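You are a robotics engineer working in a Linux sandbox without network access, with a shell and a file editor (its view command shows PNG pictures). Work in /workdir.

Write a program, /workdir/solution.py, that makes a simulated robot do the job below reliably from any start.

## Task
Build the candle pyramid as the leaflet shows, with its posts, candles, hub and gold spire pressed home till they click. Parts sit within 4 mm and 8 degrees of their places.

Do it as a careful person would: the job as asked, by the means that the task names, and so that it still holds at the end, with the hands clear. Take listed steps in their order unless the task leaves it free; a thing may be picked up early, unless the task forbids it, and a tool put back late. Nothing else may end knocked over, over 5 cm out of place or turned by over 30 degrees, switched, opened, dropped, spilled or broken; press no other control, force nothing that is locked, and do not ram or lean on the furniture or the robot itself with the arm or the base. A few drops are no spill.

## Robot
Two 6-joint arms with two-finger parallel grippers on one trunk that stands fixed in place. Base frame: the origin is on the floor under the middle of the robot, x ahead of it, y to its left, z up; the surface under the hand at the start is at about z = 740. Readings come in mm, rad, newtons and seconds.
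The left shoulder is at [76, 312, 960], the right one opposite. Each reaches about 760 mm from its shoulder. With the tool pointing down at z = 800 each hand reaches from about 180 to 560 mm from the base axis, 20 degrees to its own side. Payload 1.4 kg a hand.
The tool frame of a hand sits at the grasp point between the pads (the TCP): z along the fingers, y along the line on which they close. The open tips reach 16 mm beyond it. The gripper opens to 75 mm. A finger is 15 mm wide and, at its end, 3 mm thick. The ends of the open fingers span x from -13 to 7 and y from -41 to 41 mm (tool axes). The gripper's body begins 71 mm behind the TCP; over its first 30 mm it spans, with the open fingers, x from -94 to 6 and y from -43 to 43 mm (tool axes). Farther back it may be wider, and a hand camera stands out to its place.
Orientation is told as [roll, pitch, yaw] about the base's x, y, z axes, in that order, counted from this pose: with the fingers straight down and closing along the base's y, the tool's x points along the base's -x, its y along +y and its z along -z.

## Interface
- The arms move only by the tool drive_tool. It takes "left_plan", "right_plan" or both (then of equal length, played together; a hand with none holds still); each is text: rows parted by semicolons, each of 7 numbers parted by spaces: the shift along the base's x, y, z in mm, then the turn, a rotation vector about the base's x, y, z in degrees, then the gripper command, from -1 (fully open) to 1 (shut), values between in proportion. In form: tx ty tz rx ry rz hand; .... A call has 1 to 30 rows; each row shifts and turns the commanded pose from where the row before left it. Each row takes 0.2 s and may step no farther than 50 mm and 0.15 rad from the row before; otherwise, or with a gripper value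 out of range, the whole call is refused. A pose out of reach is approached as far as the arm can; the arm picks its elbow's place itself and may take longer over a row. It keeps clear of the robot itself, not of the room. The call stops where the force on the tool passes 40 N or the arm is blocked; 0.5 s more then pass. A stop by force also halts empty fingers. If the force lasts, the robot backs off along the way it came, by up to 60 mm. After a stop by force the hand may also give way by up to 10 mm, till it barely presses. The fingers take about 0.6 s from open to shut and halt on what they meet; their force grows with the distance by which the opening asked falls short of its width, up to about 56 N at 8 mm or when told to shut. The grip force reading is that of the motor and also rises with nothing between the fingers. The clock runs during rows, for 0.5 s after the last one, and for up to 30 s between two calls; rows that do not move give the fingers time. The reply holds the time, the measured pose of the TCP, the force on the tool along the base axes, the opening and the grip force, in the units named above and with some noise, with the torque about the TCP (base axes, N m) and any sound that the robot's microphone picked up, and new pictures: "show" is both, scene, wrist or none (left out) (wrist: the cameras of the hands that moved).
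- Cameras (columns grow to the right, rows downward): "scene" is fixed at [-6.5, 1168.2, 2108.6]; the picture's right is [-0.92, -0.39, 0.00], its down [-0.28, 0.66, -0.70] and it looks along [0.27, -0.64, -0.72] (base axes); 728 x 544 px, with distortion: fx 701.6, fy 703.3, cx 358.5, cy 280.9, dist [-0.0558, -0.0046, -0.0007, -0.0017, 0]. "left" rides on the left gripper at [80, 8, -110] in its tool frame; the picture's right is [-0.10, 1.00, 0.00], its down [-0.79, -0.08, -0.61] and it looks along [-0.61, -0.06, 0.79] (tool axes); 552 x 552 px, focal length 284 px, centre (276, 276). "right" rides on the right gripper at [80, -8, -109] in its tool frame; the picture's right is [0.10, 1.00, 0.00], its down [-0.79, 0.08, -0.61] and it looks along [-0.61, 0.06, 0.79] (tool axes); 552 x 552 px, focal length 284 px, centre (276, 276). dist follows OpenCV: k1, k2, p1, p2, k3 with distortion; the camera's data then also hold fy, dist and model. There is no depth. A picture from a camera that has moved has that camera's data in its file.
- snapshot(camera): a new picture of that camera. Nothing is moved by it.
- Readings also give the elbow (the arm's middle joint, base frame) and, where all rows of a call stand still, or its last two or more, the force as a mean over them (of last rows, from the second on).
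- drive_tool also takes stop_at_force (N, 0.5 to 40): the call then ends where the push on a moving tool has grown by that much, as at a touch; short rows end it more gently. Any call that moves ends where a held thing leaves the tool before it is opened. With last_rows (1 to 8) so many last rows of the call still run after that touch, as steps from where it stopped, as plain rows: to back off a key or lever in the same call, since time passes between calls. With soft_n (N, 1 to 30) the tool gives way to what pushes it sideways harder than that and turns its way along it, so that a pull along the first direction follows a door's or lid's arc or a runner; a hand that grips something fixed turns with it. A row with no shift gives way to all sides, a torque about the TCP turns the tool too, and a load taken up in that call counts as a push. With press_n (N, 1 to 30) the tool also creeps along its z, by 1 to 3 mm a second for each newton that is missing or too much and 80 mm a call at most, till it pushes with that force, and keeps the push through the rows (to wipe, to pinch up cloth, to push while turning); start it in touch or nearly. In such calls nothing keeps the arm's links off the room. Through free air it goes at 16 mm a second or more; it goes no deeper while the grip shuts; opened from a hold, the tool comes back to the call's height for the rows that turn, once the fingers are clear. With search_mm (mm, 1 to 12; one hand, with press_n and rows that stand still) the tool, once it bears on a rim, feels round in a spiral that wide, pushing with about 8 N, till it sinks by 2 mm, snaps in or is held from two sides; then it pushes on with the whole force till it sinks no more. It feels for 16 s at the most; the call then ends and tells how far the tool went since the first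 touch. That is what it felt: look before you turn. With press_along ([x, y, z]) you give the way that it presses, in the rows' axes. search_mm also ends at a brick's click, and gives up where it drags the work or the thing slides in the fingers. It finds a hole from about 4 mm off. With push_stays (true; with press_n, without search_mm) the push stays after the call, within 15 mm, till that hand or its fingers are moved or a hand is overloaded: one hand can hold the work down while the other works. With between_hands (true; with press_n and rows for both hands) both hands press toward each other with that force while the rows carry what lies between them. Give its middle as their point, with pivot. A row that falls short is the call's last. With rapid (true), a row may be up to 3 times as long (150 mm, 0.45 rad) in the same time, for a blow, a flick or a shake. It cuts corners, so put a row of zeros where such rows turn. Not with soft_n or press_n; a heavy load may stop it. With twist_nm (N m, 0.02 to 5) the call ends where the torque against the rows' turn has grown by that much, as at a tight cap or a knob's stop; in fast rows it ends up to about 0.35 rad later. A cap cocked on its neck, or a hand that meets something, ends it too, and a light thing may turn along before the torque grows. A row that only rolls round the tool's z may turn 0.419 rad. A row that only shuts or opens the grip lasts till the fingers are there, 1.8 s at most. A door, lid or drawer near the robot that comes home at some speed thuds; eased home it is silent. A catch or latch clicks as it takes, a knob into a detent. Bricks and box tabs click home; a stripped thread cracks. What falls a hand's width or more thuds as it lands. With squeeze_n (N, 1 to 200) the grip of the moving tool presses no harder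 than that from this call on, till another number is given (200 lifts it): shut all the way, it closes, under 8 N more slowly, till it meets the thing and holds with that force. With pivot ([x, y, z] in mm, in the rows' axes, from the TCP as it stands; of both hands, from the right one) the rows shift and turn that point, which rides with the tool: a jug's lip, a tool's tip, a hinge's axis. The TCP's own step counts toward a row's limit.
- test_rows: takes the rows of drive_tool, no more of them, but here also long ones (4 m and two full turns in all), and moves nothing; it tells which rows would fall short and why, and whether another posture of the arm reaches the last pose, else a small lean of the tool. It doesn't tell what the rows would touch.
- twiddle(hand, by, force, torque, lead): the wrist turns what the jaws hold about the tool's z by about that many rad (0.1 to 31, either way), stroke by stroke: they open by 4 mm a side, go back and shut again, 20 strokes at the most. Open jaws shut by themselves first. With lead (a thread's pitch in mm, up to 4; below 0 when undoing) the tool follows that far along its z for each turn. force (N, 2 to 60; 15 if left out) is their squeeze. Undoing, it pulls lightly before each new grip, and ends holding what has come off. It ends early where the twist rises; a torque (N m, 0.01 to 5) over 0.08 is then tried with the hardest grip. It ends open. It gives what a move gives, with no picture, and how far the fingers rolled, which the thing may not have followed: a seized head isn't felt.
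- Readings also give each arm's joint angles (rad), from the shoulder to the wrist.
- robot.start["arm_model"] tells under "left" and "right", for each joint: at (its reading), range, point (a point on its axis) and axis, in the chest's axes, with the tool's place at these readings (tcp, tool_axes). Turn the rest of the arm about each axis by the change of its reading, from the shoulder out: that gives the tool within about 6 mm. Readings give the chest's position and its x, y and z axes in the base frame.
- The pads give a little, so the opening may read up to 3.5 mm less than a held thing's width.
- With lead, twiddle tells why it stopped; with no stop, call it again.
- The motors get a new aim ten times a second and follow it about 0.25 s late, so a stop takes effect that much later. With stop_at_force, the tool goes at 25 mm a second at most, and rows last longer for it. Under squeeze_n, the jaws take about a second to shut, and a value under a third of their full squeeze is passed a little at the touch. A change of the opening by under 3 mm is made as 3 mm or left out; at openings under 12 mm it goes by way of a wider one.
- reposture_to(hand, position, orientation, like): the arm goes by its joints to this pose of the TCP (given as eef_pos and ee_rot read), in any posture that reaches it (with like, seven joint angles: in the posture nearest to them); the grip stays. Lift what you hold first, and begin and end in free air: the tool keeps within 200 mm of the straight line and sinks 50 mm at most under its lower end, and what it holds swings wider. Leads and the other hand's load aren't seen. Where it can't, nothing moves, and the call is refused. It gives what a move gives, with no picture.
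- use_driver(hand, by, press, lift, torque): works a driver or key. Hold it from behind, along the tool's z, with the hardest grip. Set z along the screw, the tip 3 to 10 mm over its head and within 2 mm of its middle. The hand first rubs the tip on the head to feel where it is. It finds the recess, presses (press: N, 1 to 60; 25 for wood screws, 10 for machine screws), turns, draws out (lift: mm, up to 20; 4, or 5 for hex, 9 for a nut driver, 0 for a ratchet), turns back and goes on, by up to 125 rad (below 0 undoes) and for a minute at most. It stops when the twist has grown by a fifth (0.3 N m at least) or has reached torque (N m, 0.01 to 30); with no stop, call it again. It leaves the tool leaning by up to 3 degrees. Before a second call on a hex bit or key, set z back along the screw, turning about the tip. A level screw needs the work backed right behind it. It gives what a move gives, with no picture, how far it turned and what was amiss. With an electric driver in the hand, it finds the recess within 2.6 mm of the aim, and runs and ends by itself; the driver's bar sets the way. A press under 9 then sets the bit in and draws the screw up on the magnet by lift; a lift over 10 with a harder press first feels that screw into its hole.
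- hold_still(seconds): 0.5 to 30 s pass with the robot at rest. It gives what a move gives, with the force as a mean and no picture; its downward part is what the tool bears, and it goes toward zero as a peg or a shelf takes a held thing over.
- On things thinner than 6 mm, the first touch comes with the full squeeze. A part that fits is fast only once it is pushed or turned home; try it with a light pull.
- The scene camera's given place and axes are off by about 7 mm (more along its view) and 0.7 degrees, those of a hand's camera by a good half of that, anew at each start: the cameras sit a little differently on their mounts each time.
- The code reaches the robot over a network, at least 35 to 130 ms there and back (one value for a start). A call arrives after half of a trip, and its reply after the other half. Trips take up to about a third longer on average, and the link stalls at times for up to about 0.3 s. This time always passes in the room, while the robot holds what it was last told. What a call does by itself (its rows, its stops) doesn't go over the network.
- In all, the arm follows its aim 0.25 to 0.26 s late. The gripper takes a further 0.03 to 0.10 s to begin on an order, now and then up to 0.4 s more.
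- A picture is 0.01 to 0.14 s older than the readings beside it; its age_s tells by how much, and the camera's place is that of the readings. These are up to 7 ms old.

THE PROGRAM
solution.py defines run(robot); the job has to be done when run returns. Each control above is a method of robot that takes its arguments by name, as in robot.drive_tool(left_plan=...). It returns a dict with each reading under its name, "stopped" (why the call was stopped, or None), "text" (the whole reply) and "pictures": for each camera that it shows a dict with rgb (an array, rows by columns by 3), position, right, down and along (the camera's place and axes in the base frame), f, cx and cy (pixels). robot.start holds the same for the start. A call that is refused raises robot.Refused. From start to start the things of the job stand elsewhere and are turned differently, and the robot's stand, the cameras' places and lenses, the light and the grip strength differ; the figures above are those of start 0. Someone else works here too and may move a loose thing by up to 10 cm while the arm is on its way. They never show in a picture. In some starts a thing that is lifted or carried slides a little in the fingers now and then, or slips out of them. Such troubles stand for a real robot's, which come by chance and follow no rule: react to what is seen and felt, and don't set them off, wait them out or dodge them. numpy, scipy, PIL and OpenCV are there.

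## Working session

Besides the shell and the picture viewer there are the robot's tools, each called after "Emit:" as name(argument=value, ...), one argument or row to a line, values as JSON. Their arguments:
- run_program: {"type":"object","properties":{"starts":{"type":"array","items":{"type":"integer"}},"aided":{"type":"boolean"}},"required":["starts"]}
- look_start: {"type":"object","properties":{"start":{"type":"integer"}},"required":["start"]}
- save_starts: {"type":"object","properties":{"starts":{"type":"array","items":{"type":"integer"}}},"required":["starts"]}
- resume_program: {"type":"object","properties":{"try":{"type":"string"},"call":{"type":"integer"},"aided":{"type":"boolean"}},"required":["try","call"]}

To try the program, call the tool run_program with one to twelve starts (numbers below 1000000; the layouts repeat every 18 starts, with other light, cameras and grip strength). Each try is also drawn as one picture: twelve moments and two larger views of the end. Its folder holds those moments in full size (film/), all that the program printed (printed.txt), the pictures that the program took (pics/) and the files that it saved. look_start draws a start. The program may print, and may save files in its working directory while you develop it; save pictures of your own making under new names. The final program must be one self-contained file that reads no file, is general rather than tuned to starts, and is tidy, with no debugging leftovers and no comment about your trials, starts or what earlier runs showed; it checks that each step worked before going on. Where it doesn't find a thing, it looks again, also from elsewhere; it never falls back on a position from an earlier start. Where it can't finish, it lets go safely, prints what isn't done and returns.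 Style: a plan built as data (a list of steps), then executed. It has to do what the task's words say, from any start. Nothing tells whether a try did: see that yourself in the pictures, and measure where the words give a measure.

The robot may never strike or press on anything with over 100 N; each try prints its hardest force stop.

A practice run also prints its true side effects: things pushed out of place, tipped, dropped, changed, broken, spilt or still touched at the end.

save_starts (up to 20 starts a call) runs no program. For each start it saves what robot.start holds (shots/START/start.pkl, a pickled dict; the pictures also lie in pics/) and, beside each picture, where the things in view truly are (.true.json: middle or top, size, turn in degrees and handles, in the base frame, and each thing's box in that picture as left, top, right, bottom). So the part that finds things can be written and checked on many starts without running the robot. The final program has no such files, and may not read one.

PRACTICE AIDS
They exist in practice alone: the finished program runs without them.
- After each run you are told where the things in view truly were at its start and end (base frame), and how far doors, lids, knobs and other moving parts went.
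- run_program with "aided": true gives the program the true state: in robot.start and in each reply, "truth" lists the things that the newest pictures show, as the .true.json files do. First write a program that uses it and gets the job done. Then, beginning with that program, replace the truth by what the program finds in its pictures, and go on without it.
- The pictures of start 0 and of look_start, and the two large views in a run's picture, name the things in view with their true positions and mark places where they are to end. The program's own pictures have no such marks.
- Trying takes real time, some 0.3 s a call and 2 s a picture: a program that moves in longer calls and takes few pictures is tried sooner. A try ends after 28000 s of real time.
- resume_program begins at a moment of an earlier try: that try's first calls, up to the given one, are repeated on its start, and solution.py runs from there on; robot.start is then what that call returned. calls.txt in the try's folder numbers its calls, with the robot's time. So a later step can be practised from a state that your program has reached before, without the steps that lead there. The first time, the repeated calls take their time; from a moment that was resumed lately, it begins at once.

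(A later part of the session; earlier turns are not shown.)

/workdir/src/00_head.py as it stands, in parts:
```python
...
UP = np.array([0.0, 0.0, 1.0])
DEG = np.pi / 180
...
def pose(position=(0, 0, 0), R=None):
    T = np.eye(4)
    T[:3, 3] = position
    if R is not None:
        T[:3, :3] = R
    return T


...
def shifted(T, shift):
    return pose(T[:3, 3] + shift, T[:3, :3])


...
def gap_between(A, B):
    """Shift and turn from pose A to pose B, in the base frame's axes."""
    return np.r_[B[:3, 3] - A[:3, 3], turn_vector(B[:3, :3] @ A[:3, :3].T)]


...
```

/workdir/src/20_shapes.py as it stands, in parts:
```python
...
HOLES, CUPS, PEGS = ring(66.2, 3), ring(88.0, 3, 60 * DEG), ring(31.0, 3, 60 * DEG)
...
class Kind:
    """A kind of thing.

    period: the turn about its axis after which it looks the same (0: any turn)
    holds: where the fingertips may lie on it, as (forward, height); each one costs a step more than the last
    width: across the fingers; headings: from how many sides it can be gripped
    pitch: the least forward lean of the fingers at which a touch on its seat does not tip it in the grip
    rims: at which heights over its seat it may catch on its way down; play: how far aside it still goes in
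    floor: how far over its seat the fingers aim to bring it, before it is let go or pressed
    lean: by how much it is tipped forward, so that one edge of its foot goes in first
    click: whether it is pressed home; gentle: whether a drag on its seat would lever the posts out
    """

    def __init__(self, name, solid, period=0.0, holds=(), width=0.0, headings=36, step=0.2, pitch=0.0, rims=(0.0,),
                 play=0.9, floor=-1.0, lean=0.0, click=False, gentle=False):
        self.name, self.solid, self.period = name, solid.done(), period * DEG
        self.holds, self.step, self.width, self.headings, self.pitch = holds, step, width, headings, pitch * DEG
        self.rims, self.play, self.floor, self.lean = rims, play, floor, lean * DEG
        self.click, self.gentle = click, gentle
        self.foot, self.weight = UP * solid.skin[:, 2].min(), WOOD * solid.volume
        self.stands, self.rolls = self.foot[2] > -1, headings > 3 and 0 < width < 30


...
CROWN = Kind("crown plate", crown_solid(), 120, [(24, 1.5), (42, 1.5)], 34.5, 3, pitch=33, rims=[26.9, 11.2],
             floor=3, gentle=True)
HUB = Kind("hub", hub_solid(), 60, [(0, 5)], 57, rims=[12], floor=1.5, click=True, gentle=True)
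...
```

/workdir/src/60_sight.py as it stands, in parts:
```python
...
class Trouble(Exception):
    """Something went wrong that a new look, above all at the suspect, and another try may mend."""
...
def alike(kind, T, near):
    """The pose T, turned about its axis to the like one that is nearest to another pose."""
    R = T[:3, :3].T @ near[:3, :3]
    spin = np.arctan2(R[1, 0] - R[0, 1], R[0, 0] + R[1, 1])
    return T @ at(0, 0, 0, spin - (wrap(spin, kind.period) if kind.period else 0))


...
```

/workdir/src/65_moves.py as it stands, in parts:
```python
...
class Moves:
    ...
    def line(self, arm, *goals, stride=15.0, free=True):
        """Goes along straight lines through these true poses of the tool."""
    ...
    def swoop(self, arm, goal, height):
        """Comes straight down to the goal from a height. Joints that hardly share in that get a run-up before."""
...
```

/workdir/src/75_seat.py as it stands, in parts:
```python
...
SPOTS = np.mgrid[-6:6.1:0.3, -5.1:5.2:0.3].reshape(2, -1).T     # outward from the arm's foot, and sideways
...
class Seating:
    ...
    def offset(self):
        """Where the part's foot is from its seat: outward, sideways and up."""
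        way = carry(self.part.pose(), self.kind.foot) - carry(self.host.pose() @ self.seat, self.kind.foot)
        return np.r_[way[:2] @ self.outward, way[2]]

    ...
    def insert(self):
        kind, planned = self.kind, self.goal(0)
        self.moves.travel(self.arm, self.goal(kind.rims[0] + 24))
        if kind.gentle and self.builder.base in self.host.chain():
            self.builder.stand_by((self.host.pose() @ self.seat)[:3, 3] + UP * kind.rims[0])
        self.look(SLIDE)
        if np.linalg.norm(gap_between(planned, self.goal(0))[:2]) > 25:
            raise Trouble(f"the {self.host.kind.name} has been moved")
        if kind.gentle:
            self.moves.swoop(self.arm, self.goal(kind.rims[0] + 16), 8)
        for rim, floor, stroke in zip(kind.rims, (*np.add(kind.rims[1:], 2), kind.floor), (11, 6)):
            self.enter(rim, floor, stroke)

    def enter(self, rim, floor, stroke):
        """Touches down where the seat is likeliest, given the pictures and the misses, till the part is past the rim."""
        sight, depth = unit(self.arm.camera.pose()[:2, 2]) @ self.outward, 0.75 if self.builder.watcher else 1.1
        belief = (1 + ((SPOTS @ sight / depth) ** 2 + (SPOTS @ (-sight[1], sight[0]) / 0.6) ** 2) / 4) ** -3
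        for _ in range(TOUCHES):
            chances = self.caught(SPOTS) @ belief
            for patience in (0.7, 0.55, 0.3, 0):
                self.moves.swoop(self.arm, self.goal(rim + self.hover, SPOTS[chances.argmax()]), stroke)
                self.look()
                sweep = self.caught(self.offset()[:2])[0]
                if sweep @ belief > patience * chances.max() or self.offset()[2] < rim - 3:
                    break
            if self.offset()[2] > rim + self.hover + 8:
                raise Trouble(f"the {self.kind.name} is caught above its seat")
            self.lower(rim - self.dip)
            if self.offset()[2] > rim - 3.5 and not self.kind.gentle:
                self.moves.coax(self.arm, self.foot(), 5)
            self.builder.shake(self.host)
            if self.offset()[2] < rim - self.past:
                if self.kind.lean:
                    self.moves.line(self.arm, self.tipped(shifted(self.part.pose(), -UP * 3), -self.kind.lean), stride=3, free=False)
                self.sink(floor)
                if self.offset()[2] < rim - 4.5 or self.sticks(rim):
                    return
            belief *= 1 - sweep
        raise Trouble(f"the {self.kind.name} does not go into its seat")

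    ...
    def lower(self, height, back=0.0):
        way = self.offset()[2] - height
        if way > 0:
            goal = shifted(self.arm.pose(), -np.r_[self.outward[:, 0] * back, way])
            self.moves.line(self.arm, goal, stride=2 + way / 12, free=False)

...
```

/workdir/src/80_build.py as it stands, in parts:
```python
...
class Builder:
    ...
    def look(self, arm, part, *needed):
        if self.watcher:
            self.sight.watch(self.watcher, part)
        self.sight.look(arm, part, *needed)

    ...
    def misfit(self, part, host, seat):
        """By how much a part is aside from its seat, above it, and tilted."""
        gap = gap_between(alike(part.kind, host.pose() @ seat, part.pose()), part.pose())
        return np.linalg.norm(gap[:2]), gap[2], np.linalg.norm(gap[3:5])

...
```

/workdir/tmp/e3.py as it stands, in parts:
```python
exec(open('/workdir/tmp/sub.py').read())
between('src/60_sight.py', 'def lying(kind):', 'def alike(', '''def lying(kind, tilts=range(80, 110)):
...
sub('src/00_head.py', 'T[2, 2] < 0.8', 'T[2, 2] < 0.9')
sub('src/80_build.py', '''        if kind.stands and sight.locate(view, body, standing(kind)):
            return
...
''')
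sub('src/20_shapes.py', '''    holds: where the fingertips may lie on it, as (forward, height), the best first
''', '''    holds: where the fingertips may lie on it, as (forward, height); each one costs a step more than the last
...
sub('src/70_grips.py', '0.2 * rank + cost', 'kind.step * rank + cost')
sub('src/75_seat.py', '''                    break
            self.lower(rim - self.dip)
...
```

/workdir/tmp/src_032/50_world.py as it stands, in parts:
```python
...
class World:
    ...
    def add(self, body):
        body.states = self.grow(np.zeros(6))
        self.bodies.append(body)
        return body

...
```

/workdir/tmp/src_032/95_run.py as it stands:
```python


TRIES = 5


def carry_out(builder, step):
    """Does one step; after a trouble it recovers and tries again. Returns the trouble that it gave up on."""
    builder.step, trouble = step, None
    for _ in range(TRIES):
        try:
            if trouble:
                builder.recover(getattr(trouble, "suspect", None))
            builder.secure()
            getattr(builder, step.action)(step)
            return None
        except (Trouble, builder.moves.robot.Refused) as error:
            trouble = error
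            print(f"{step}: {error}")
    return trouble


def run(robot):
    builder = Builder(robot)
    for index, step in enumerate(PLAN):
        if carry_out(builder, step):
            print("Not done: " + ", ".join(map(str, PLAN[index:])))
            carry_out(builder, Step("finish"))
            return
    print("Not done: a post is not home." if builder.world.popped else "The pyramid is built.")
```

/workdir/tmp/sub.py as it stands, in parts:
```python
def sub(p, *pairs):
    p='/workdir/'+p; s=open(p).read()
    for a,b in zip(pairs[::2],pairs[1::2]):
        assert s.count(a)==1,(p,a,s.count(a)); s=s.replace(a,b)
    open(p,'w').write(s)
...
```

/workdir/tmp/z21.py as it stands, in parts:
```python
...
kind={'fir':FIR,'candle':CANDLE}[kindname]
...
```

```bash
cd /workdir; cat src/60_sight.py src/90_plan.py src/95_run.py
```

```text
# ---------------------------------------------------------------- seeing

class Trouble(Exception):
    """Something went wrong that a new look, above all at the suspect, and another try may mend."""

    def __init__(self, text, suspect=None):
        super().__init__(text)
        self.suspect = suspect


SEEN, SURE, FOUND = 0.3, 0.45, 0.56     # shares of a model's edges that the picture bears out
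CLEAR_LEAD = 4.5                        # edge points
PINCH = np.array([0.0, 0.0, 10.0])      # the point of the tool about which a held part may swing
SWINGS = [pose(PINCH, turn((0, angle * DEG, 0))) @ pose(-PINCH) for angle in (0, 12, -12, 24, -24, 36, -36, 48, -48)]
SLIDES = (8, 16, 24, 32, 40)            # by how much it may slide down
LEVELS = [(0, 100, np.inf), (BASE_TOP, 42, 112), (WASHER_TOP + DISC_TOP, 0, 52)]    # height, and from where to where off the axis


def standing(kind):
    """The poses in which a thing may stand on the table at the origin."""
    yaws = np.arange(-45, 46, 9) if kind in RACKS else np.arange(0, max(kind.period / DEG, 1), 12)
    return [at(0, 0, 0, yaw * DEG) for yaw in (yaws if kind not in (HUB, TURNTABLE) else [0])]


def lying(kind, tilts=range(80, 110)):
    """The poses in which a round thing may lie on its side, tilted by the steadiest of these degrees."""
    skin = kind.solid.skin
    R = min((turn((0, tilt * DEG, 0)) for tilt in tilts), key=lambda R: np.mean(skin @ R[2]) - np.min(skin @ R[2]))
    rest = pose((-np.mean(skin @ R[0]), 0, -np.min(skin @ R[2])), R)
    return [at(0, 0, 0, yaw * DEG) @ rest for yaw in range(0, 360, 12)]


def fallen(kind):
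    """The poses in which a round thing may lie, or lean on something."""
    return lying(kind) + lying(kind, [42])[::2] + lying(kind, [64])[::2]


def alike(kind, T, near):
    """The pose T, turned about its axis to the like one that is nearest to another pose."""
    R = T[:3, :3].T @ near[:3, :3]
    spin = np.arctan2(R[1, 0] - R[0, 1], R[0, 0] + R[1, 1])
    return T @ at(0, 0, 0, spin - (wrap(spin, kind.period) if kind.period else 0))


def merit(quality, bodies):
    """The share of these bodies' edges that matched, and how many edge points show."""
    pairs = np.array([quality[body] for body in bodies if body in quality]).reshape(-1, 2)
    return pairs[:, 0] @ pairs[:, 1] / max(pairs[:, 1].sum(), 1), pairs[:, 1].sum()


class Sight:
    """Keeps the world up to date with the hand cameras' pictures."""

    def __init__(self, robot, world):
        self.robot, self.world = robot, world
        self.quality = {}
        self.spun = None

    def picture(self, arm):
        reply = self.robot.snapshot(camera=arm.name)
        self.world.listen(reply)
        view = View(reply["pictures"][arm.name])
        view.arm = arm
        return view

    def calibrate(self, arm):
        """Finds from the fingers' edges how the camera sits on its mount."""
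        view = self.picture(arm)
        for _ in range(2):
            self.world.fit(view, arm.fingers)

    def refine(self, view):
        """Fits all parts to the picture, without heeding those that do not match it."""
        world = self.world
        saved = world.save()
        self.quality = world.fit(view, world.parts)
        good = [body for body, (share, _) in self.quality.items() if share > SEEN]
        if len(good) < len(self.quality):
            world.restore(saved)
            self.quality.update(world.fit(view, good))

    def observe(self, arm):
        """Takes a picture and fits all parts to it."""
        world, view = self.world, self.picture(arm)
        for body in world.parts:
            if body.parent is None:
                world.loosen(body, spread(0.1, 0, 0, 0.05))
        saved = world.save()
        self.refine(view)
        for body in world.parts:
            limit = self.spin_doubt(body)
            if limit and abs(spin := self.best_spin(view, body, limit, CLEAR_LEAD)) > 3 * DEG:
                local = body.local @ at(0, 0, 0, spin)
                world.restore(saved)
                body.local = local
                world.loosen(body, spread(0, 0, 0, 3), local)
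                saved = world.save()
                self.refine(view)
        return view

    def spin_doubt(self, body):
        """How far off its turn may be: of a rotor that has been touched, or of a body that only small pegs or slots tell it by."""
        bare = body.kind is TURNTABLE and len(self.world.family(body)) == 1 or body.kind is HUB and not body.seat
        if bare and merit(self.quality, [body])[1] >= 60:
            return body.kind.period / 2
        return 45 * DEG * (body is self.spun)

    def look(self, arm, *needed):
        """Takes a picture. What is not where it was is sought in it; the needed things have to show."""
        world, view, self.spun = self.world, self.observe(arm), None
        for body in [body for body in world.parts if not body.seat and (body.parent is None or body in needed)]:
            share, count = merit(self.quality, [body])
            if share < SURE and count >= (10 if body in needed else 40):
                self.mend(view, body)
        for body in needed:
            if merit(self.quality, world.family(body.chain()[-1]) if body.seat else [body])[0] < SEEN:
                raise Trouble(f"the {body.kind.name} does not show where it should", body)
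        return view

    def watch(self, arm, part):
        """Looks from the side at a part in the other hand, whose own camera cannot tell how it leans."""
        if isinstance(part.parent, Arm):
            self.world.loosen(part, np.array([0, 0, 0, 0, 4 * DEG, 0]), pose(PINCH))
        view = self.observe(arm)
        share, count = merit(self.quality, [part])
        if share < SURE and count >= 25:
            self.mend(view, part)

    def mend(self, view, body):
        """Tries whether a body that matches poorly has slipped a little, has swung or slid in the fingers, or has been moved."""
        family, old = self.world.family(body), body.pose()
        share, count = merit(self.quality, family)
        guesses = [old]
        if isinstance(body.parent, Arm):
            guesses = [body.parent.pose() @ swing @ body.local for swing in SWINGS] + [shifted(old, -UP * way) for way in SLIDES]
        if self.confirm(view, body, body.parent, guesses, max(FOUND, share + 0.1), 0.9 * share * count):
            return
        if body.parent is None and share < SEEN and not lies(old):
            rests = [at(0, 0, 0, heading(old) + k * 9 * DEG) for k in range(-5, 6)] if len(family) > 1 else standing(body.kind)
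            self.locate(view, body, rests, within=140)

    def locate(self, view, body, rests, within=np.inf):
        """Seeks a thing that rests in one of these ways, and returns whether it was found."""
        world, old, found = self.world, body.pose(), body.found
        solids = [(member.solid, inverse(old) @ member.pose()) for member in world.family(body)]
        body.found = False
        world.arrange(view)
        view.balance()
        guesses = []
        for _, guess in candidates(view, unexplained(view), solids, rests):
            for T in self.supported(view, body, guess):
                new = all(np.linalg.norm(gap_between(T, other) * (1, 1, 1, 40, 40, 40)) > 14 for other in guesses)
                if new and 220 < T[0, 3] < 740 and abs(T[1, 3]) < 600 and np.linalg.norm(gap_between(T, old)[:2]) < within:
                    guesses.append(T)
        body.found = found
        return self.confirm(view, body, None, [alike(body.kind, T, old) for T in guesses[:4 + len(rests) // 12]])

    def supported(self, view, body, T):
        """The poses, on the line of sight to a pose on the table, at which the table, the base or the disc bears a body."""
        base = self.world.all(BASE)[0]
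        if not (base.found and body.kind.rolls):
            return [T]
        middle, poses = carry(T, body.solid.skin).mean(0), []
        sight = view.pose[:3, 3] - middle
        for height, inner, outer in LEVELS:
            shift = sight * height / sight[2]
            if inner <= np.linalg.norm((middle + shift - base.pose()[:3, 3])[:2]) < outer:
                poses.append(shifted(T, shift))
        return poses

    def confirm(self, view, body, host, guesses, least_share=FOUND, least_edges=8):
        """Puts a thing at that one of some rough poses, on a host or on the table, which the picture bears out."""
        world, family = self.world, self.world.family(body)
        saved, best = world.save(), (0, None)
        for rank, T in enumerate(guesses):
            world.put(body, host, T, spread(2.5, 4)) if host else world.put_as_seen(body, T, view)
            world.fit(view, family)
            if body.kind in (HUB, TURNTABLE) and len(family) == 1:
                body.local = body.local @ at(0, 0, 0, self.best_spin(view, body, body.kind.period / 2))
                world.loosen(body, spread(0, 0, 0, 3), body.local)
            share, count = merit(world.fit(view, family), family)
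            if share > least_share and share * count > least_edges and share - 0.003 * rank > best[0]:
                best = share - 0.003 * rank, world.save()
            world.restore(saved)
        if best[1]:
            world.restore(best[1])
            self.refine(view)
        return bool(best[1])

    def match(self, view, bodies):
        """By about how many edge points the picture shows these bodies just where they are thought to be."""
        self.world.arrange(view)
        total = 0.0
        for body in bodies:
            _, pixels, normals, materials = view.outline(body.solid, body.pose())
            if len(pixels):
                offsets, scores = view.edge_scores(pixels, normals, materials, 4)
                total += np.sum(pick_edges(offsets, scores, np.zeros(len(pixels)), np.full(len(pixels), 1.5))[1] - SEEN)
        return total

    def best_spin(self, view, body, limit, lead=0.0):
        """The turn of a body about its axis with which its pegs, slots and load match best, and by this lead over none."""
        local, family = body.local, self.world.family(body)
        spins, matches = np.arange(-limit, limit + 0.01, 5 * DEG), []
        for spin in spins:
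            body.local = local @ at(0, 0, 0, spin)
            matches.append(self.match(view, family) - lead * (abs(spin) > DEG))
        body.local = local
        self.world.arrange(view)
        return spins[np.argmax(matches)]


# ---------------------------------------------------------------- the plan

class Step:
    """An action of the builder. To fit is to set a part of some kind in a seat on its host."""

    def __init__(self, action, kind=None, host=None, seat=np.eye(4)):
        self.action, self.kind, self.host, self.seat = action, kind, host, seat

    def __str__(self):
        return f"{self.action} the {self.kind.name}" if self.kind else self.action


HUB_SEAT = at(0, 0, SHAFT_TOP, 30 * DEG)
VANE_SEATS = [at(0, 0, HUB_TOP, k * 60 * DEG) @ at(SLOT, 0, 0) @ IN_SLOT for k in (1, 2, 3, 4, 5, 0)]
PLAN = [
    Step("calibrate"),
    Step("survey"),
    Step("fit", TURNTABLE, BASE, at(0, 0, WASHER_TOP, -40 * DEG)),
    Step("fit", TOADSTOOL, TURNTABLE, at(*PEGS[1], DISC_TOP)),
    *(Step("fit", FIR, TURNTABLE, at(*PEGS[k], DISC_TOP)) for k in (0, 2)),
    Step("aim", VANE, TURNTABLE, HUB_SEAT @ VANE_SEATS[0]),
    *(Step("fit", POST, BASE, at(*HOLES[k], BASE_TOP)) for k in (2, 0, 1)),
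    *(Step("fit", CANDLE, BASE, at(*CUPS[k], 21.6)) for k in (2, 0, 1)),
    Step("fit", CROWN, BASE, at(0, 0, BASE_TOP + POST_TOP)),
    Step("fit", HUB, TURNTABLE, HUB_SEAT),
    *(Step("fit", VANE, HUB, seat) for seat in VANE_SEATS),
    Step("replace", VANE_RACK),
    Step("fit", SPIRE, HUB, at(0, 0, HUB_TOP)),
    Step("align", TURNTABLE),
    Step("finish"),
]


TRIES = 8


def carry_out(builder, step):
    """Does one step; after a trouble it recovers and tries again. Returns the trouble that it gave up on."""
    trouble = None
    builder.begin(step)
    for _ in range(TRIES):
        try:
            if trouble:
                builder.recover(getattr(trouble, "suspect", None))
            builder.secure()
            getattr(builder, step.action)(step)
            return None
        except (Trouble, builder.moves.robot.Refused) as error:
            trouble = error
            print(f"{step}: {error}")
    return trouble


def run(robot):
    builder = Builder(robot)
    for index, step in enumerate(PLAN):
        if carry_out(builder, step):
            print("Not done: " + ", ".join(map(str, PLAN[index:])))
            carry_out(builder, Step("finish"))
            return
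    print("Not done: a post is not home." if builder.world.popped else "The pyramid is built.")
```

```bash
cd /workdir; cat src/00_head.py src/50_world.py
```

```text
"""Builds the candle pyramid of the leaflet with two arms.

Every part is a small solid model that is fitted to the edges in the hand cameras' pictures. One
Kalman filter holds the places of all parts and the errors of both arms. The job is the list PLAN:
each step finds its part, picks it, sets it in its seat and checks that it sits.
Lengths are in mm, angles in rad unless a name says otherwise, poses are 4 x 4 matrices.
"""
import re
from contextlib import suppress
from functools import cache

import cv2
import numpy as np
from scipy.linalg import block_diag
from scipy.spatial import ConvexHull, cKDTree

TABLE = 740.0
UP = np.array([0.0, 0.0, 1.0])
DEG = np.pi / 180
HANDS = ("left", "right")
OTHER_HAND = {"left": "right", "right": "left"}


# ---------------------------------------------------------------- poses

def turn(vector):
    return cv2.Rodrigues(np.asarray(vector, float))[0]


def turn_vector(R):
    skew = np.array([R[2, 1] - R[1, 2], R[0, 2] - R[2, 0], R[1, 0] - R[0, 1]]) / 2
    sine, cosine = np.linalg.norm(skew), (np.trace(R) - 1) / 2
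    if sine < 1e-6:
        return skew if cosine > 0 else cv2.Rodrigues(np.array(R))[0].ravel()
    return skew * np.arctan2(sine, cosine) / sine


def pose(position=(0, 0, 0), R=None):
    T = np.eye(4)
    T[:3, 3] = position
    if R is not None:
        T[:3, :3] = R
    return T


def at(x, y, z, yaw=0.0):
    return pose((x, y, z), turn(UP * yaw))


def inverse(T):
    return pose(-T[:3, :3].T @ T[:3, 3], T[:3, :3].T)


def carry(T, points):
    return np.asarray(points, float) @ T[:3, :3].T + T[:3, 3]


def shifted(T, shift):
    return pose(T[:3, 3] + shift, T[:3, :3])


def nudge(six):
    """The pose of a small shift (first three) and turn (last three)."""
    return pose(six[:3], turn(six[3:]))


def gap_between(A, B):
    """Shift and turn from pose A to pose B, in the base frame's axes."""
    return np.r_[B[:3, 3] - A[:3, 3], turn_vector(B[:3, :3] @ A[:3, :3].T)]


def moved(T, six):
    return pose(T[:3, 3] + six[:3], turn(six[3:]) @ T[:3, :3])


def adjoint(T):
    """Takes a small shift and turn, told in the frame T, to the frame that T is told in."""
    R = T[:3, :3]
    return np.block([[R, np.cross(T[:3, 3], R.T).T], [np.zeros((3, 3)), R]])


def tool_at(position, pitch, yaw=0.0, roll=0.0):
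    """A tool pose; with no pitch the fingers point down, with a negative one forward."""
    return pose(position, turn(UP * yaw) @ turn((0, pitch, 0)) @ turn((roll, 0, 0)) @ np.diag([-1.0, 1.0, -1.0]))


def bearing(way):
    return np.arctan2(way[1], way[0])


def heading(T):
    return bearing(T[:2, 0])


def lies(T):
    return T[2, 2] < 0.9


def wrap(angle, period=2 * np.pi):
    return (angle + period / 2) % period - period / 2


def ring(radius, count, first=0.0):
    angles = first + 2 * np.pi * np.arange(count) / count
    return radius * np.c_[np.cos(angles), np.sin(angles)]


def unit(vectors):
    return vectors / np.maximum(np.linalg.norm(vectors, axis=-1, keepdims=True), 1e-9)



# ---------------------------------------------------------------- what is known of the world

def spread(shift, tilt, height=None, spin=None):
    """Standard deviations of a pose: mm sideways and in height, degrees of tilt and of spin."""
    return np.array([shift, shift, shift if height is None else height,
                     tilt * DEG, tilt * DEG, (tilt if spin is None else spin) * DEG])


JITTER = spread(0.15, 0.15)         # by how much one picture misjudges a part, however many edges it shows
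EDGE_NOISE, SIZE_NOISE = 0.6, 0.7   # pixels: of one edge point, and of a part's apparent size


class Body:
    """A solid with a pose on its parent: an arm, another body, or the room."""

    def __init__(self, solid, parent=None, local=np.eye(4), kind=None):
        self.solid, self.parent, self.local, self.kind = solid, parent, local, kind
        self.states, self.seat, self.found = None, None, parent is not None
        self.stock = parent, local

    def pose(self):
        return self.local if self.parent is None else self.parent.pose() @ self.local

    def chain(self):
        """This body and the bodies that it rests on."""
        return [self] + (self.parent.chain() if isinstance(self.parent, Body) else [])

    def twist(self, size):
        """The small motion of this body, about the base frame's origin, for each error in the filter."""
        H = np.zeros((6, size)) if self.parent is None else self.parent.twist(size)
        if self.states is not None:
            T = self.pose()
            H[:, self.states] += adjoint(pose(T[:3, 3], T[:3, :3] @ self.local[:3, :3].T))
        return H


class World:
    """The places of all parts and the errors of the arms and their cameras, with their joint covariance."""

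    def __init__(self, start):
        self.covariance = np.zeros((0, 0))
        self.arms = {name: Arm(name, start) for name in HANDS}
        self.bodies, self.kit = [], []
        self.clicks = self.popped = 0       # by the sounds: how many click fits have gone home, and how many are out again
        for name, arm in self.arms.items():
            arm.states = self.grow(ARM_ERRORS)
            arm.camera = self.add(Body(None, arm, inverse(arm.read) @ View(start["pictures"][name]).pose))
            self.loosen(arm.camera, spread(3.5, 0.4))
            arm.fingers = [Body(finger, arm) for finger in FINGERS]
            arm.palm = Body(PALM, arm)
        self.take(start)
        for kind in LOOSE:
            thing = self.add(Body(kind.solid, kind=kind))
            self.kit.append(thing)
            for member, local in RACKS.get(kind, ()):
                self.kit.append(self.add(Body(member.solid, thing, local, member)))
                self.loosen(self.kit[-1], spread(0.4, 1.5, 0.3))

    @property
    def parts(self):
        return [body for body in self.kit if body.chain()[-1].found]

    def all(self, kind):
        return [body for body in self.kit if body.kind is kind]

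    def family(self, body):
        return [other for other in self.kit if body in other.chain()]

    def grow(self, deviations):
        size = len(self.covariance)
        self.covariance = np.pad(self.covariance, (0, len(deviations)))
        self.covariance[size:, size:] = np.diag(np.square(deviations))
        return slice(size, len(self.covariance))

    def add(self, body):
        body.states = self.grow(np.zeros(6))
        self.bodies.append(body)
        return body

    def loosen(self, body, deviations, frame=None):
        """Makes a body's pose less certain; the deviations may be told in some frame on its parent."""
        A = np.eye(6) if frame is None else adjoint(shifted(frame, -body.local[:3, 3]))
        self.covariance[body.states, body.states] += A @ np.diag(deviations ** 2) @ A.T

    def put(self, body, parent, T, deviations, twist=None):
        """The body is now at about the pose T and rides on this parent.

        What was known of its place is forgotten, unless the twist tells with which errors it goes.
        """
        size = len(self.covariance)
        body.parent, body.local, body.found = parent, T if parent is None else inverse(parent.pose()) @ T, True
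        link = np.eye(size)
        link[body.states] = 0
        if twist is not None:
            frame = pose(T[:3, 3], T[:3, :3] @ body.local[:3, :3].T)
            link[body.states] = adjoint(inverse(frame)) @ (twist - (0 if parent is None else parent.twist(size)))
        self.covariance = link @ self.covariance @ link.T
        self.loosen(body, deviations)

    def lose(self, body):
        """Nothing is known of where this body is, but that it was last here."""
        self.put(body, None, body.pose(), np.zeros(6))
        body.found, body.seat = False, None

    def hand_over(self, body, parent, deviations):
        self.put(body, parent, body.pose(), deviations, body.twist(len(self.covariance)))

    def put_as_seen(self, body, T, view):
        """Puts a body on the table where a picture shows it, and so with that camera's errors."""
        ray, follow = T[:3, 3] - view.pose[:3, 3], np.diag([1.0, 1, 1, 0, 0, 1])
        follow[:3, :3] -= np.outer(ray, UP) / ray[2]
        twist = adjoint(pose(T[:3, 3])) @ follow @ adjoint(pose(-T[:3, 3])) @ view.arm.camera.twist(len(self.covariance))
        self.put(body, None, T, spread(5, 6, 2) if lies(T) else spread(5, 0.05, 0.05, 6), twist)

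    def listen(self, reply):
        """A click fit snaps when it goes home, pops when it is levered out, and snaps again when it is back."""
        for sound in re.findall("snap|click|pop", reply["text"].partition("heard")[2]):
            if sound == "pop":
                self.popped += 1
            elif self.popped:
                self.popped -= 1
            else:
                self.clicks += 1

    def clicked(self):
        """Whether the part that is being fitted has clicked."""
        return self.clicks > sum(body.kind.click for body in self.kit if body.seat)

    def take(self, reply):
        for arm in self.arms.values():
            way = arm.take(reply)
            if way > 0.003:
                drift, keep = slice(arm.states.start, arm.states.start + 6), np.exp(-0.02 - way / 0.6)
                arm.errors[:6] *= keep
                self.covariance[drift] *= keep
                self.covariance[:, drift] *= keep
                self.covariance[drift, drift] += np.diag(DRIFT ** 2) * (1 - keep ** 2) * (1 if arm.angles[2] > 0.9 else 25)
            for side, finger in zip((1, -1), arm.fingers):
                finger.local = at(0, side * arm.gap / 2, 0)

    def save(self):
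        places = [(body.parent, body.local, body.found) for body in self.bodies]
        return self.covariance.copy(), [arm.errors.copy() for arm in self.arms.values()], places

    def restore(self, saved):
        self.covariance = saved[0].copy()
        for arm, errors in zip(self.arms.values(), saved[1]):
            arm.errors = errors.copy()
        for body, place in zip(self.bodies, saved[2]):
            body.parent, body.local, body.found = place

    def correct(self, change):
        for arm in self.arms.values():
            arm.errors = arm.errors + change[arm.states]
        for body in self.bodies:
            if change[body.states].any():
                body.local = moved(body.local, change[body.states])

    def arrange(self, view):
        grippers = [body for arm in self.arms.values() for body in arm.fingers + [arm.palm]]
        view.pose = view.arm.camera.pose()
        view.arrange([(body.solid, body.pose()) for body in self.parts + grippers])

    def fit(self, view, bodies):
        """Refines everything by the edges of these bodies in the picture. Returns how well each one matches."""
        size = len(self.covariance)
        total, quality, doubt = np.zeros(size), {}, None
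        for narrowing in (1, 0.35, 0.1, 0):
            self.arrange(view)
            view.balance()
            camera = view.arm.camera.twist(size)
            seen, H, lines, jitter = [], [], [], []
            for body in bodies:
                T = body.pose()
                points, pixels, normals, materials = view.outline(body.solid, T)
                if len(points) >= 10:
                    slope = view.edge_jacobian(points, normals)
                    seen.append(body)
                    H.append(adjoint(pose(-T[:3, 3])) @ (body.twist(size) - camera))
                    lines.append((np.c_[slope, np.cross(points - T[:3, 3], slope)], pixels, normals, materials))
                    ray = np.r_[points.mean(0) - view.pose[:3, 3], 0, 0, 0] * SIZE_NOISE / np.linalg.norm(pixels.std(0))
                    jitter.append(np.diag(JITTER ** 2) + np.outer(ray, ray))
            if not seen:
                return {}
            H = np.vstack(H)
            doubt = H @ self.covariance @ H.T + block_diag(*jitter)
            blocks = [slice(6 * k, 6 * k + 6) for k in range(len(seen))]
            edges = []
            for block, (J, pixels, normals, materials) in zip(blocks, lines):
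                blur = np.clip(narrowing * np.sqrt(np.einsum("ni,ij,nj", J, doubt[block, block], J) / len(J)), 0.8, 22)
                edges.append((J, blur, *view.edge_scores(pixels, normals, materials, round(2.5 * blur) + 3 + round(4 * narrowing))))
            shift = np.zeros(len(H))
            for cooling in np.geomspace(1.5, 0.25, 6):
                information, pull = np.zeros_like(doubt), np.zeros(len(H))
                for body, block, (J, blur, offsets, scores) in zip(seen, blocks, edges):
                    width = max(cooling * (blur + 2 * narrowing), EDGE_NOISE)
                    found, trust = pick_edges(offsets, scores, J @ shift[block], np.full(len(J), width))
                    weighted = J.T * trust / width ** 2 / max(1, len(J) / 40) ** 0.5
                    information[block, block], pull[block] = weighted @ J, weighted @ found
                    quality[body] = trust.mean(), len(J)
                gain = np.linalg.inv(np.eye(len(H)) + information @ doubt)
                step = gain @ (pull + information @ H @ total)
                shift = doubt @ step - H @ total
            change = self.covariance @ H.T @ step - total
            self.correct(change)
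            total += change
        spill = self.covariance @ H.T
        self.covariance -= spill @ gain @ information @ spill.T
        self.covariance = (self.covariance + self.covariance.T) / 2
        self.arrange(view)
        return {body: quality[body] for body in seen}
```

```bash
cd /workdir; cat > tmp/e1.py <<'EOF'
exec(open('/workdir/tmp/sub.py').read())
sub('src/75_seat.py',
'''        for rim, floor, stroke in zip(kind.rims, (*np.add(kind.rims[1:], 2), kind.floor), (11, 6)):
            self.enter(rim, floor, stroke)

    def enter(self, rim, floor, stroke):''',
'''        for rim, floor in zip(kind.rims, (*np.add(kind.rims[1:], 2), kind.floor)):
            self.enter(rim, floor)

    def wait_over(self, rim, aside):
        """Brings the part down to just over a rim. Once it is past a higher rim, it stays under that one."""
        goal = self.goal(rim + self.hover, aside)
        if rim == self.kind.rims[0]:
            self.moves.swoop(self.arm, goal, 11)
        else:
            self.moves.line(self.arm, shifted(goal, UP * 5.5), goal, stride=4)
        self.look()
        if self.offset()[2] > rim + self.hover + 8:
            raise Trouble(f"the {self.kind.name} is caught above its seat")

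    def enter(self, rim, floor):''',
'''                self.moves.swoop(self.arm, self.goal(rim + self.hover, SPOTS[chances.argmax()]), stroke)
                self.look()
''',
'''                self.wait_over(rim, SPOTS[chances.argmax()])
''',
'''            if self.offset()[2] > rim + self.hover + 8:
                raise Trouble(f"the {self.kind.name} is caught above its seat")
            self.lower(''', '''            self.lower(''')
sub('src/80_build.py',
'''        """By how much a part is aside from its seat, above it, and tilted."""
        gap = gap_between(alike(part.kind, host.pose() @ seat, part.pose()), part.pose())
        return np.linalg.norm(gap[:2]), gap[2], np.linalg.norm(gap[3:5])''',
'''        """By how much a part is aside from its seat, above it, and tilted. The crown plate's holes count, too."""
        gap = gap_between(alike(part.kind, host.pose() @ seat, part.pose()), part.pose())
        holes = (part.kind is CROWN) * gap[5] * HOLES[0, 0]
        return np.linalg.norm([*gap[:2], holes]), gap[2], np.linalg.norm(gap[3:5])''')
EOF
python3 tmp/e1.py
# looks while waiting over a rim that were more than 8 mm too high
for d in runs/03[0-4]_start*; do awk -v d=$(basename $d) '/ enter /{rim=$5; on=1} /sink|let_go|TROUBLE/{on=0} on && / look /{ if (match($0,/OFF \[[^]]*\]/)) {s=substr($0,RSTART+5,RLENGTH-6); n=split(s,a," "); if (a[3]>rim+8) print d,$1,$6,rim,s}}' $d/out.txt; done
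```

```text
030_start202 386 crown 26.70  2.01 -3.46 38.4 
030_start211 382 crown 26.70  2.83 -3.47 38.35
032_start304 388 crown 11.20 -0.12  0.86 20.73
032_start310 378 crown 26.90  4.89 -3.88 38.98
034_start418 394 crown 11.20  5.49 -0.49 27.09
034_start423 375 crown 11.20  1.94 -0.39 26.5 
```

```bash
cd /workdir; cat > tmp/e2.py <<'EOF'
exec(open('/workdir/tmp/sub.py').read())
sub('src/75_seat.py', "self.moves.swoop(self.arm, goal, 11)", "self.moves.swoop(self.arm, goal, self.kind.stroke)")
sub('src/20_shapes.py',
"    floor: how far over its seat", "    stroke: from how far over the first rim it has to come straight down\n    floor: how far over its seat",
"play=0.9, floor=-1.0,", "play=0.9, stroke=11.0, floor=-1.0,",
"self.rims, self.play, self.floor, self.lean = rims, play, floor, lean * DEG", "self.rims, self.play, self.stroke, self.floor, self.lean = rims, play, stroke, floor, lean * DEG",
"             floor=3, gentle=True)", "             stroke=21, floor=3, gentle=True)")
EOF
python3 tmp/e2.py; cat tmp/mock.py | head -80; cat tmp/z21.py; cat tmp/rep.py; cat src/10_solid.py
```

```text
# smoke test of the whole plan with perfect sight and no contact: mock.py start
import sys, json, pickle, os
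os.makedirs('/tmp/mock', exist_ok=True); os.chdir('/tmp/mock')
exec(compile(open('/workdir/solution.py').read(), 'solution.py', 'exec'))
from scipy.spatial.transform import Rotation as Rot
k = int(sys.argv[1]); st = pickle.load(open(f'/workdir/shots/{k}/start.pkl', 'rb'))
things = [t for t in json.load(open(f'/workdir/shots/{k}/pics/000_scene.true.json'))['things']]
tr = lambda n: [t for t in things if t['name'] == n]
class Fake:
    Refused = type('Refused', (Exception,), {})
    def __init__(s):
        s.start = st; s.t = 0; s.arms = {n: Arm(n, st) for n in HANDS}; s.cmd = {n: a.forward(a.command)[0] for n, a in s.arms.items()}; s.r = dict(st)
    def drive_tool(s, **kw):
        n = 'left' if 'left_plan' in kw else 'right'; rows = np.array([[float(x) for x in r.split()] for r in kw[n + '_plan'].split(';')]); assert len(rows) <= 30
        for r in rows:
            assert np.linalg.norm(r[:3]) <= 50 and np.linalg.norm(r[3:6]) * DEG <= .15 and abs(r[6]) <= 1, r
            s.cmd[n] = moved(s.cmd[n], np.r_[r[:3], r[3:6] * DEG]); a = s.arms[n]; q = a.solve(s.cmd[n]); a.load = B.world.arms[n].load; tr_ = a.trail(q); a.angles = np.clip(a.angles, q + tr_[1], q + tr_[0])
        T = a.forward(a.angles)[0]; s.t += .2 * len(rows) + .5; gap = (1 - r[6]) / 2 * 75
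        if gap < 1: gap = min(B.world.kit, key=lambda b: np.linalg.norm(carry(b.pose(), b.solid.skin) - T[:3, 3], axis=1).min() + 99 * (not b.kind.width)).kind.width if not B.world.arms[n].load else B.world.arms[n].load.kind.width
        s.r.update({'time': s.t, n + '_eef_pos': T[:3, 3], n + '_ee_rot': Rot.from_matrix(T[:3, :3] @ np.diag([-1., 1, -1])).as_euler('xyz'), n + '_finger_gap': gap, 'text': '', 'stopped': None})
        return dict(s.r)
def place(w):
    def put(kind, x, y, yaw=0, i=0): w.put(w.all(kind)[i], None, at(x, y, TABLE, yaw * DEG), np.zeros(6))
    t = tr('pyramid base')[0]; put(BASE, *t['centre'][:2], t['yaw'] + 90)
    t = tr('turntable')[0]; put(TURNTABLE, *t['centre'][:2], t['yaw'] + 90)
    for i, c in enumerate(([t['centre'] for t in tr('little fir')] + [(330, 300), (300, 230)])[:2]): put(FIR, *c[:2], 0, i)
    put(TOADSTOOL, *([t['centre'] for t in tr('little toadstool')] + [(400, 150)])[0][:2])
    t = tr('crown plate')[0]; put(CROWN, *t['centre'][:2], t['yaw'] + 90)
    c = np.mean([t['centre'] for t in tr('turned post') + tr('red candle')], 0); put(POST_RACK, *c[:2], tr('turned post')[0]['yaw'] + 90)
    c = np.mean([t['centre'] for t in tr('fan vane')], 0); y = tr('fan vane')[0]['yaw']; put(VANE_RACK, *(c[:2] - 36 * np.array([np.cos(y * DEG), np.sin(y * DEG)])), y)
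    put(HUB, 540, -450); put(SPIRE, 620, -420)
def fake_look(self, arm, *needed): note('look', arm.name); self.spun = None; self.quality = {b: (.8, 100) for b in self.world.parts}
Sight.look = Sight.watch = fake_look; Sight.calibrate = lambda s, a: None
def fake_push(self, arm, force, point): self.world.clicks += force > 10
Moves.push = fake_push; Moves.coax = lambda s, arm, p, d: s.line(arm, shifted(arm.pose(), -UP * min(d, 1.5)), free=False)
_init = Builder.__init__
def init(self, robot):
    global B; _init(self, robot); B = self; place(self.world)
Builder.__init__ = init; checkpoint = lambda b, i: None
run(Fake()); print(k, 'calls', ST['calls'], 'time', ST['time'], 'real', time.time() - T0)
exec(open('/workdir/tmp/rep.py').read())
import sys
run,kindname,near=sys.argv[1],sys.argv[2],np.array(eval(sys.argv[3]))
kind={'fir':FIR,'candle':CANDLE}[kindname]
ims=[]
for call in map(int,sys.argv[4:]):
    b, w, arm, v = replay(run, call); w.popped = 0; b.watcher = None
    for a in b.arms: a.failed=[]; a.load=None
    lost=[x for x in w.all(kind) if not x.found]
    part = lost[0] if lost else min(w.all(kind),key=lambda x: np.linalg.norm(x.pose()[:2,3]-near)); part.found = False; part.stock=(None,None)
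    b.step = [s for s in PLAN if s.kind is kind][0]; t = time.time(); b.sight.refine(v); b.seek(v, part)
    print(call, part.found, part.pose()[:3, 3], part.pose()[:3, 2], b.sight.quality.get(part), '%.0fs' % (time.time() - t))
    ims.append(draw(v, [part] if part.found else [], 2)[400:])
    if part.found:
        goal = w.all(b.step.host)[0].pose() @ b.step.seat
        print('  direct', b.parts_plan([part], goal)[0])
        b.pick = lambda arm, part, grip: print('  pick', arm.name, (part.pose() @ grip)[:3, 2:].T); b.set_down = lambda arm, T: print('  stop', T[:3, 2:].T, b.carry_plan(part, T, goal)[0])
        t = time.time(); b.relay([part], goal); print('  %.0fs' % (time.time() - t))
cv2.imwrite('/workdir/tmp/o.jpg',np.vstack(ims))
# rebuilds a world and a view from a run's picture dump: replay(run, call)
exec(open('/workdir/tmp/ck.py').read())
_cache = {}
def replay(run, call):
    d = f'/workdir/runs/{run}'
    if run not in _cache: _cache[run] = sorted(glob.glob(d + '/ck_*.pkl'), key=os.path.getmtime)[0]
    b = load(_cache[run]); w = b.world
    rgb, name, cam, tool, gap, parts, _ = pickle.load(open(f'{d}/p{call:04d}.pkl', 'rb'))
    arm = w.arms[name]; arm.read = tool; arm.errors[:] = 0; arm.angles = arm.solve(tool); arm.effects = arm.error_effects(arm.angles)
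    arm.camera.local = inverse(tool) @ cam; arm.gap = gap
    for s, f in zip((1, -1), arm.fingers): f.local = at(0, s * gap / 2, 0)
    w.covariance[:] = 0; w.covariance[arm.states.start:arm.states.start + 6, arm.states.start:arm.states.start + 6] = np.diag(DRIFT ** 2)
    left = list(w.kit)
    for body in left: body.found = False; body.parent = None
    for n, T, q, held in parts:
        body = next(x for x in left if x.kind.name == n); left.remove(body)
        w.put(body, arm if held else None, T, spread(0.4, 1) if held else spread(0.3, 0.2))
        if held: arm.load = body
    v = View(dict(rgb=rgb, f=283.8, cx=276, cy=276, position=cam[:3, 3], right=cam[:3, 0], down=cam[:3, 1], along=cam[:3, 2])); v.arm = arm
    w.arrange(v); v.balance()
    return b, w, arm, v
def looks(run, pattern):
    return [int(l.split()[0]) for l in open(f'/workdir/runs/{run}/out.txt') if all(p in l for p in pattern.split(','))]

# ---------------------------------------------------------------- solid models

ROOM, CLOTH, WALNUT, CHERRY, MAPLE, BRASS, RED, GREEN, WHITE, HOLE, STEEL, GRIPPER = range(12)
FACES = 26


class Solid:
    """Convex pieces that rays are cast at, with points along the edges that may show in a picture.

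    On an angular solid the creases between its own faces show, too.
    """

    def __init__(self, angular=False):
        self.angular, self.volume = angular, 0.0
        self.planes, self.corners, self.materials = [], [], []
        self.points, self.tangents, self.cones, self.skin = [], [], [], []

    def piece(self, material, corners):
        corners = np.asarray(corners, float)
        hull = ConvexHull(corners)
        planes = np.unique(hull.equations.round(5), axis=0)
        self.skin += list(corners[hull.simplices])
        self.volume += hull.volume
        self.planes.append(planes[np.arange(FACES) % len(planes)])
        low, high = corners.min(0), corners.max(0)
        self.corners.append([np.where([k & 1, k & 2, k & 4], high, low) for k in range(8)])
        self.materials.append(material)
        return self

    def line(self, a, b):
        a, b = np.asarray(a, float), np.asarray(b, float)
        length = np.linalg.norm(b - a)
        count = int(max(2, round(length / (2.5 if length < 40 else 5))))
        self.points += [a + (b - a) * (k + 0.5) / count for k in range(count)]
        self.tangents += [(b - a) / length] * count

    def slab(self, material, bottom, top):
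        """A convex body between two like outlines."""
        self.piece(material, np.vstack([bottom, top]))
        for k in range(len(bottom)):
            self.line(bottom[k - 1], bottom[k])
            self.line(top[k - 1], top[k])
            if np.linalg.norm(np.subtract(top[k], bottom[k])) > 4:
                self.line(bottom[k], top[k])
        return self

    def prism(self, material, outline, low, high, place=np.eye(4)):
        bottom, top = (carry(place, np.c_[outline, [z] * len(outline)]) for z in (low, high))
        return self.slab(material, bottom, top)

    def block(self, material, x, y, z, place=np.eye(4)):
        outline = [(x[0], y[0]), (x[1], y[0]), (x[1], y[1]), (x[0], y[1])]
        return self.prism(material, outline, z[0], z[1], place)

    def lathe(self, material, profile, centre=(0, 0)):
        """A turned body; the profile lists (height, radius) from below."""
        middle = np.r_[centre, 0.0]
        for (z0, r0), (z1, r1) in zip(profile, profile[1:]):
            if z1 <= z0:
                continue
            sides = 24 if max(r0, r1) > 14 else 12
            rims = [np.c_[ring(r * (1 + 3.3 / sides ** 2), sides), [z] * sides] for z, r in ((z0, r0), (z1, r1))]
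            self.piece(material, np.vstack(rims) + middle)
            count = int(max(1, round((z1 - z0) / 2.5)))
            if z1 - z0 > 1.4:
                self.cones += [(*centre, z0 + (z1 - z0) * s, r0 + (r1 - r0) * s, (r1 - r0) / (z1 - z0))
                               for s in (np.arange(count) + 0.5) / count]
        for z, r in profile:
            around = ring(1.0, int(np.clip(2.4 * r, 10, 64)))
            self.points += list(middle + np.c_[r * around, [z] * len(around)])
            self.tangents += list(np.c_[-around[:, 1], around[:, 0], 0 * around[:, 0]])
        return self

    def hole(self, radius, height, centre=(0, 0)):
        return self.lathe(HOLE, [(height - 0.1, radius), (height + 0.05, radius)], centre)

    def slot(self, place):
        return self.block(HOLE, (-5.2, 5.2), (-2.65, 2.65), (-0.1, 0.05), place)

    def done(self, grain=3.0):
        """Packs the lists, and covers the surface with points about a grain apart."""
        for name in ("planes", "corners", "materials", "points", "tangents", "cones"):
            setattr(self, name, np.array(getattr(self, name)))
        skin = []
        for a, b, c in self.skin:
            count = int(max(np.linalg.norm([b - a, c - b, a - c], axis=1)) / grain * 1.5) + 1
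            high, low = np.tril_indices(count + 1)
            skin.append(a + np.outer(high / count, b - a) + np.outer(low / count, c - b))
        skin = np.vstack(skin)
        self.skin = skin[np.unique((skin // grain) @ (1, 1e3, 1e6), return_index=True)[1]]
        return self

    def edges(self, eye):
        """Points and directions of the sharp edges and of the outlines as seen from the eye."""
        if not len(self.cones):
            return self.points, self.tangents
        x, y, z, r, slope = self.cones.T
        toward = np.arctan2(eye[1] - y, eye[0] - x)
        cosine = (r + slope * (eye[2] - z)) / np.hypot(eye[0] - x, eye[1] - y)
        points, tangents = [self.points], [self.tangents]
        for side in (1, -1):
            angle = toward + side * np.arccos(np.clip(cosine, -1, 1))
            c, s, shows = np.cos(angle), np.sin(angle), np.abs(cosine) < 1
            points.append(np.c_[x + r * c, y + r * s, z][shows])
            tangents.append(unit(np.c_[slope * c, slope * s, np.ones_like(c)])[shows])
        return np.vstack(points), np.vstack(tangents)
```

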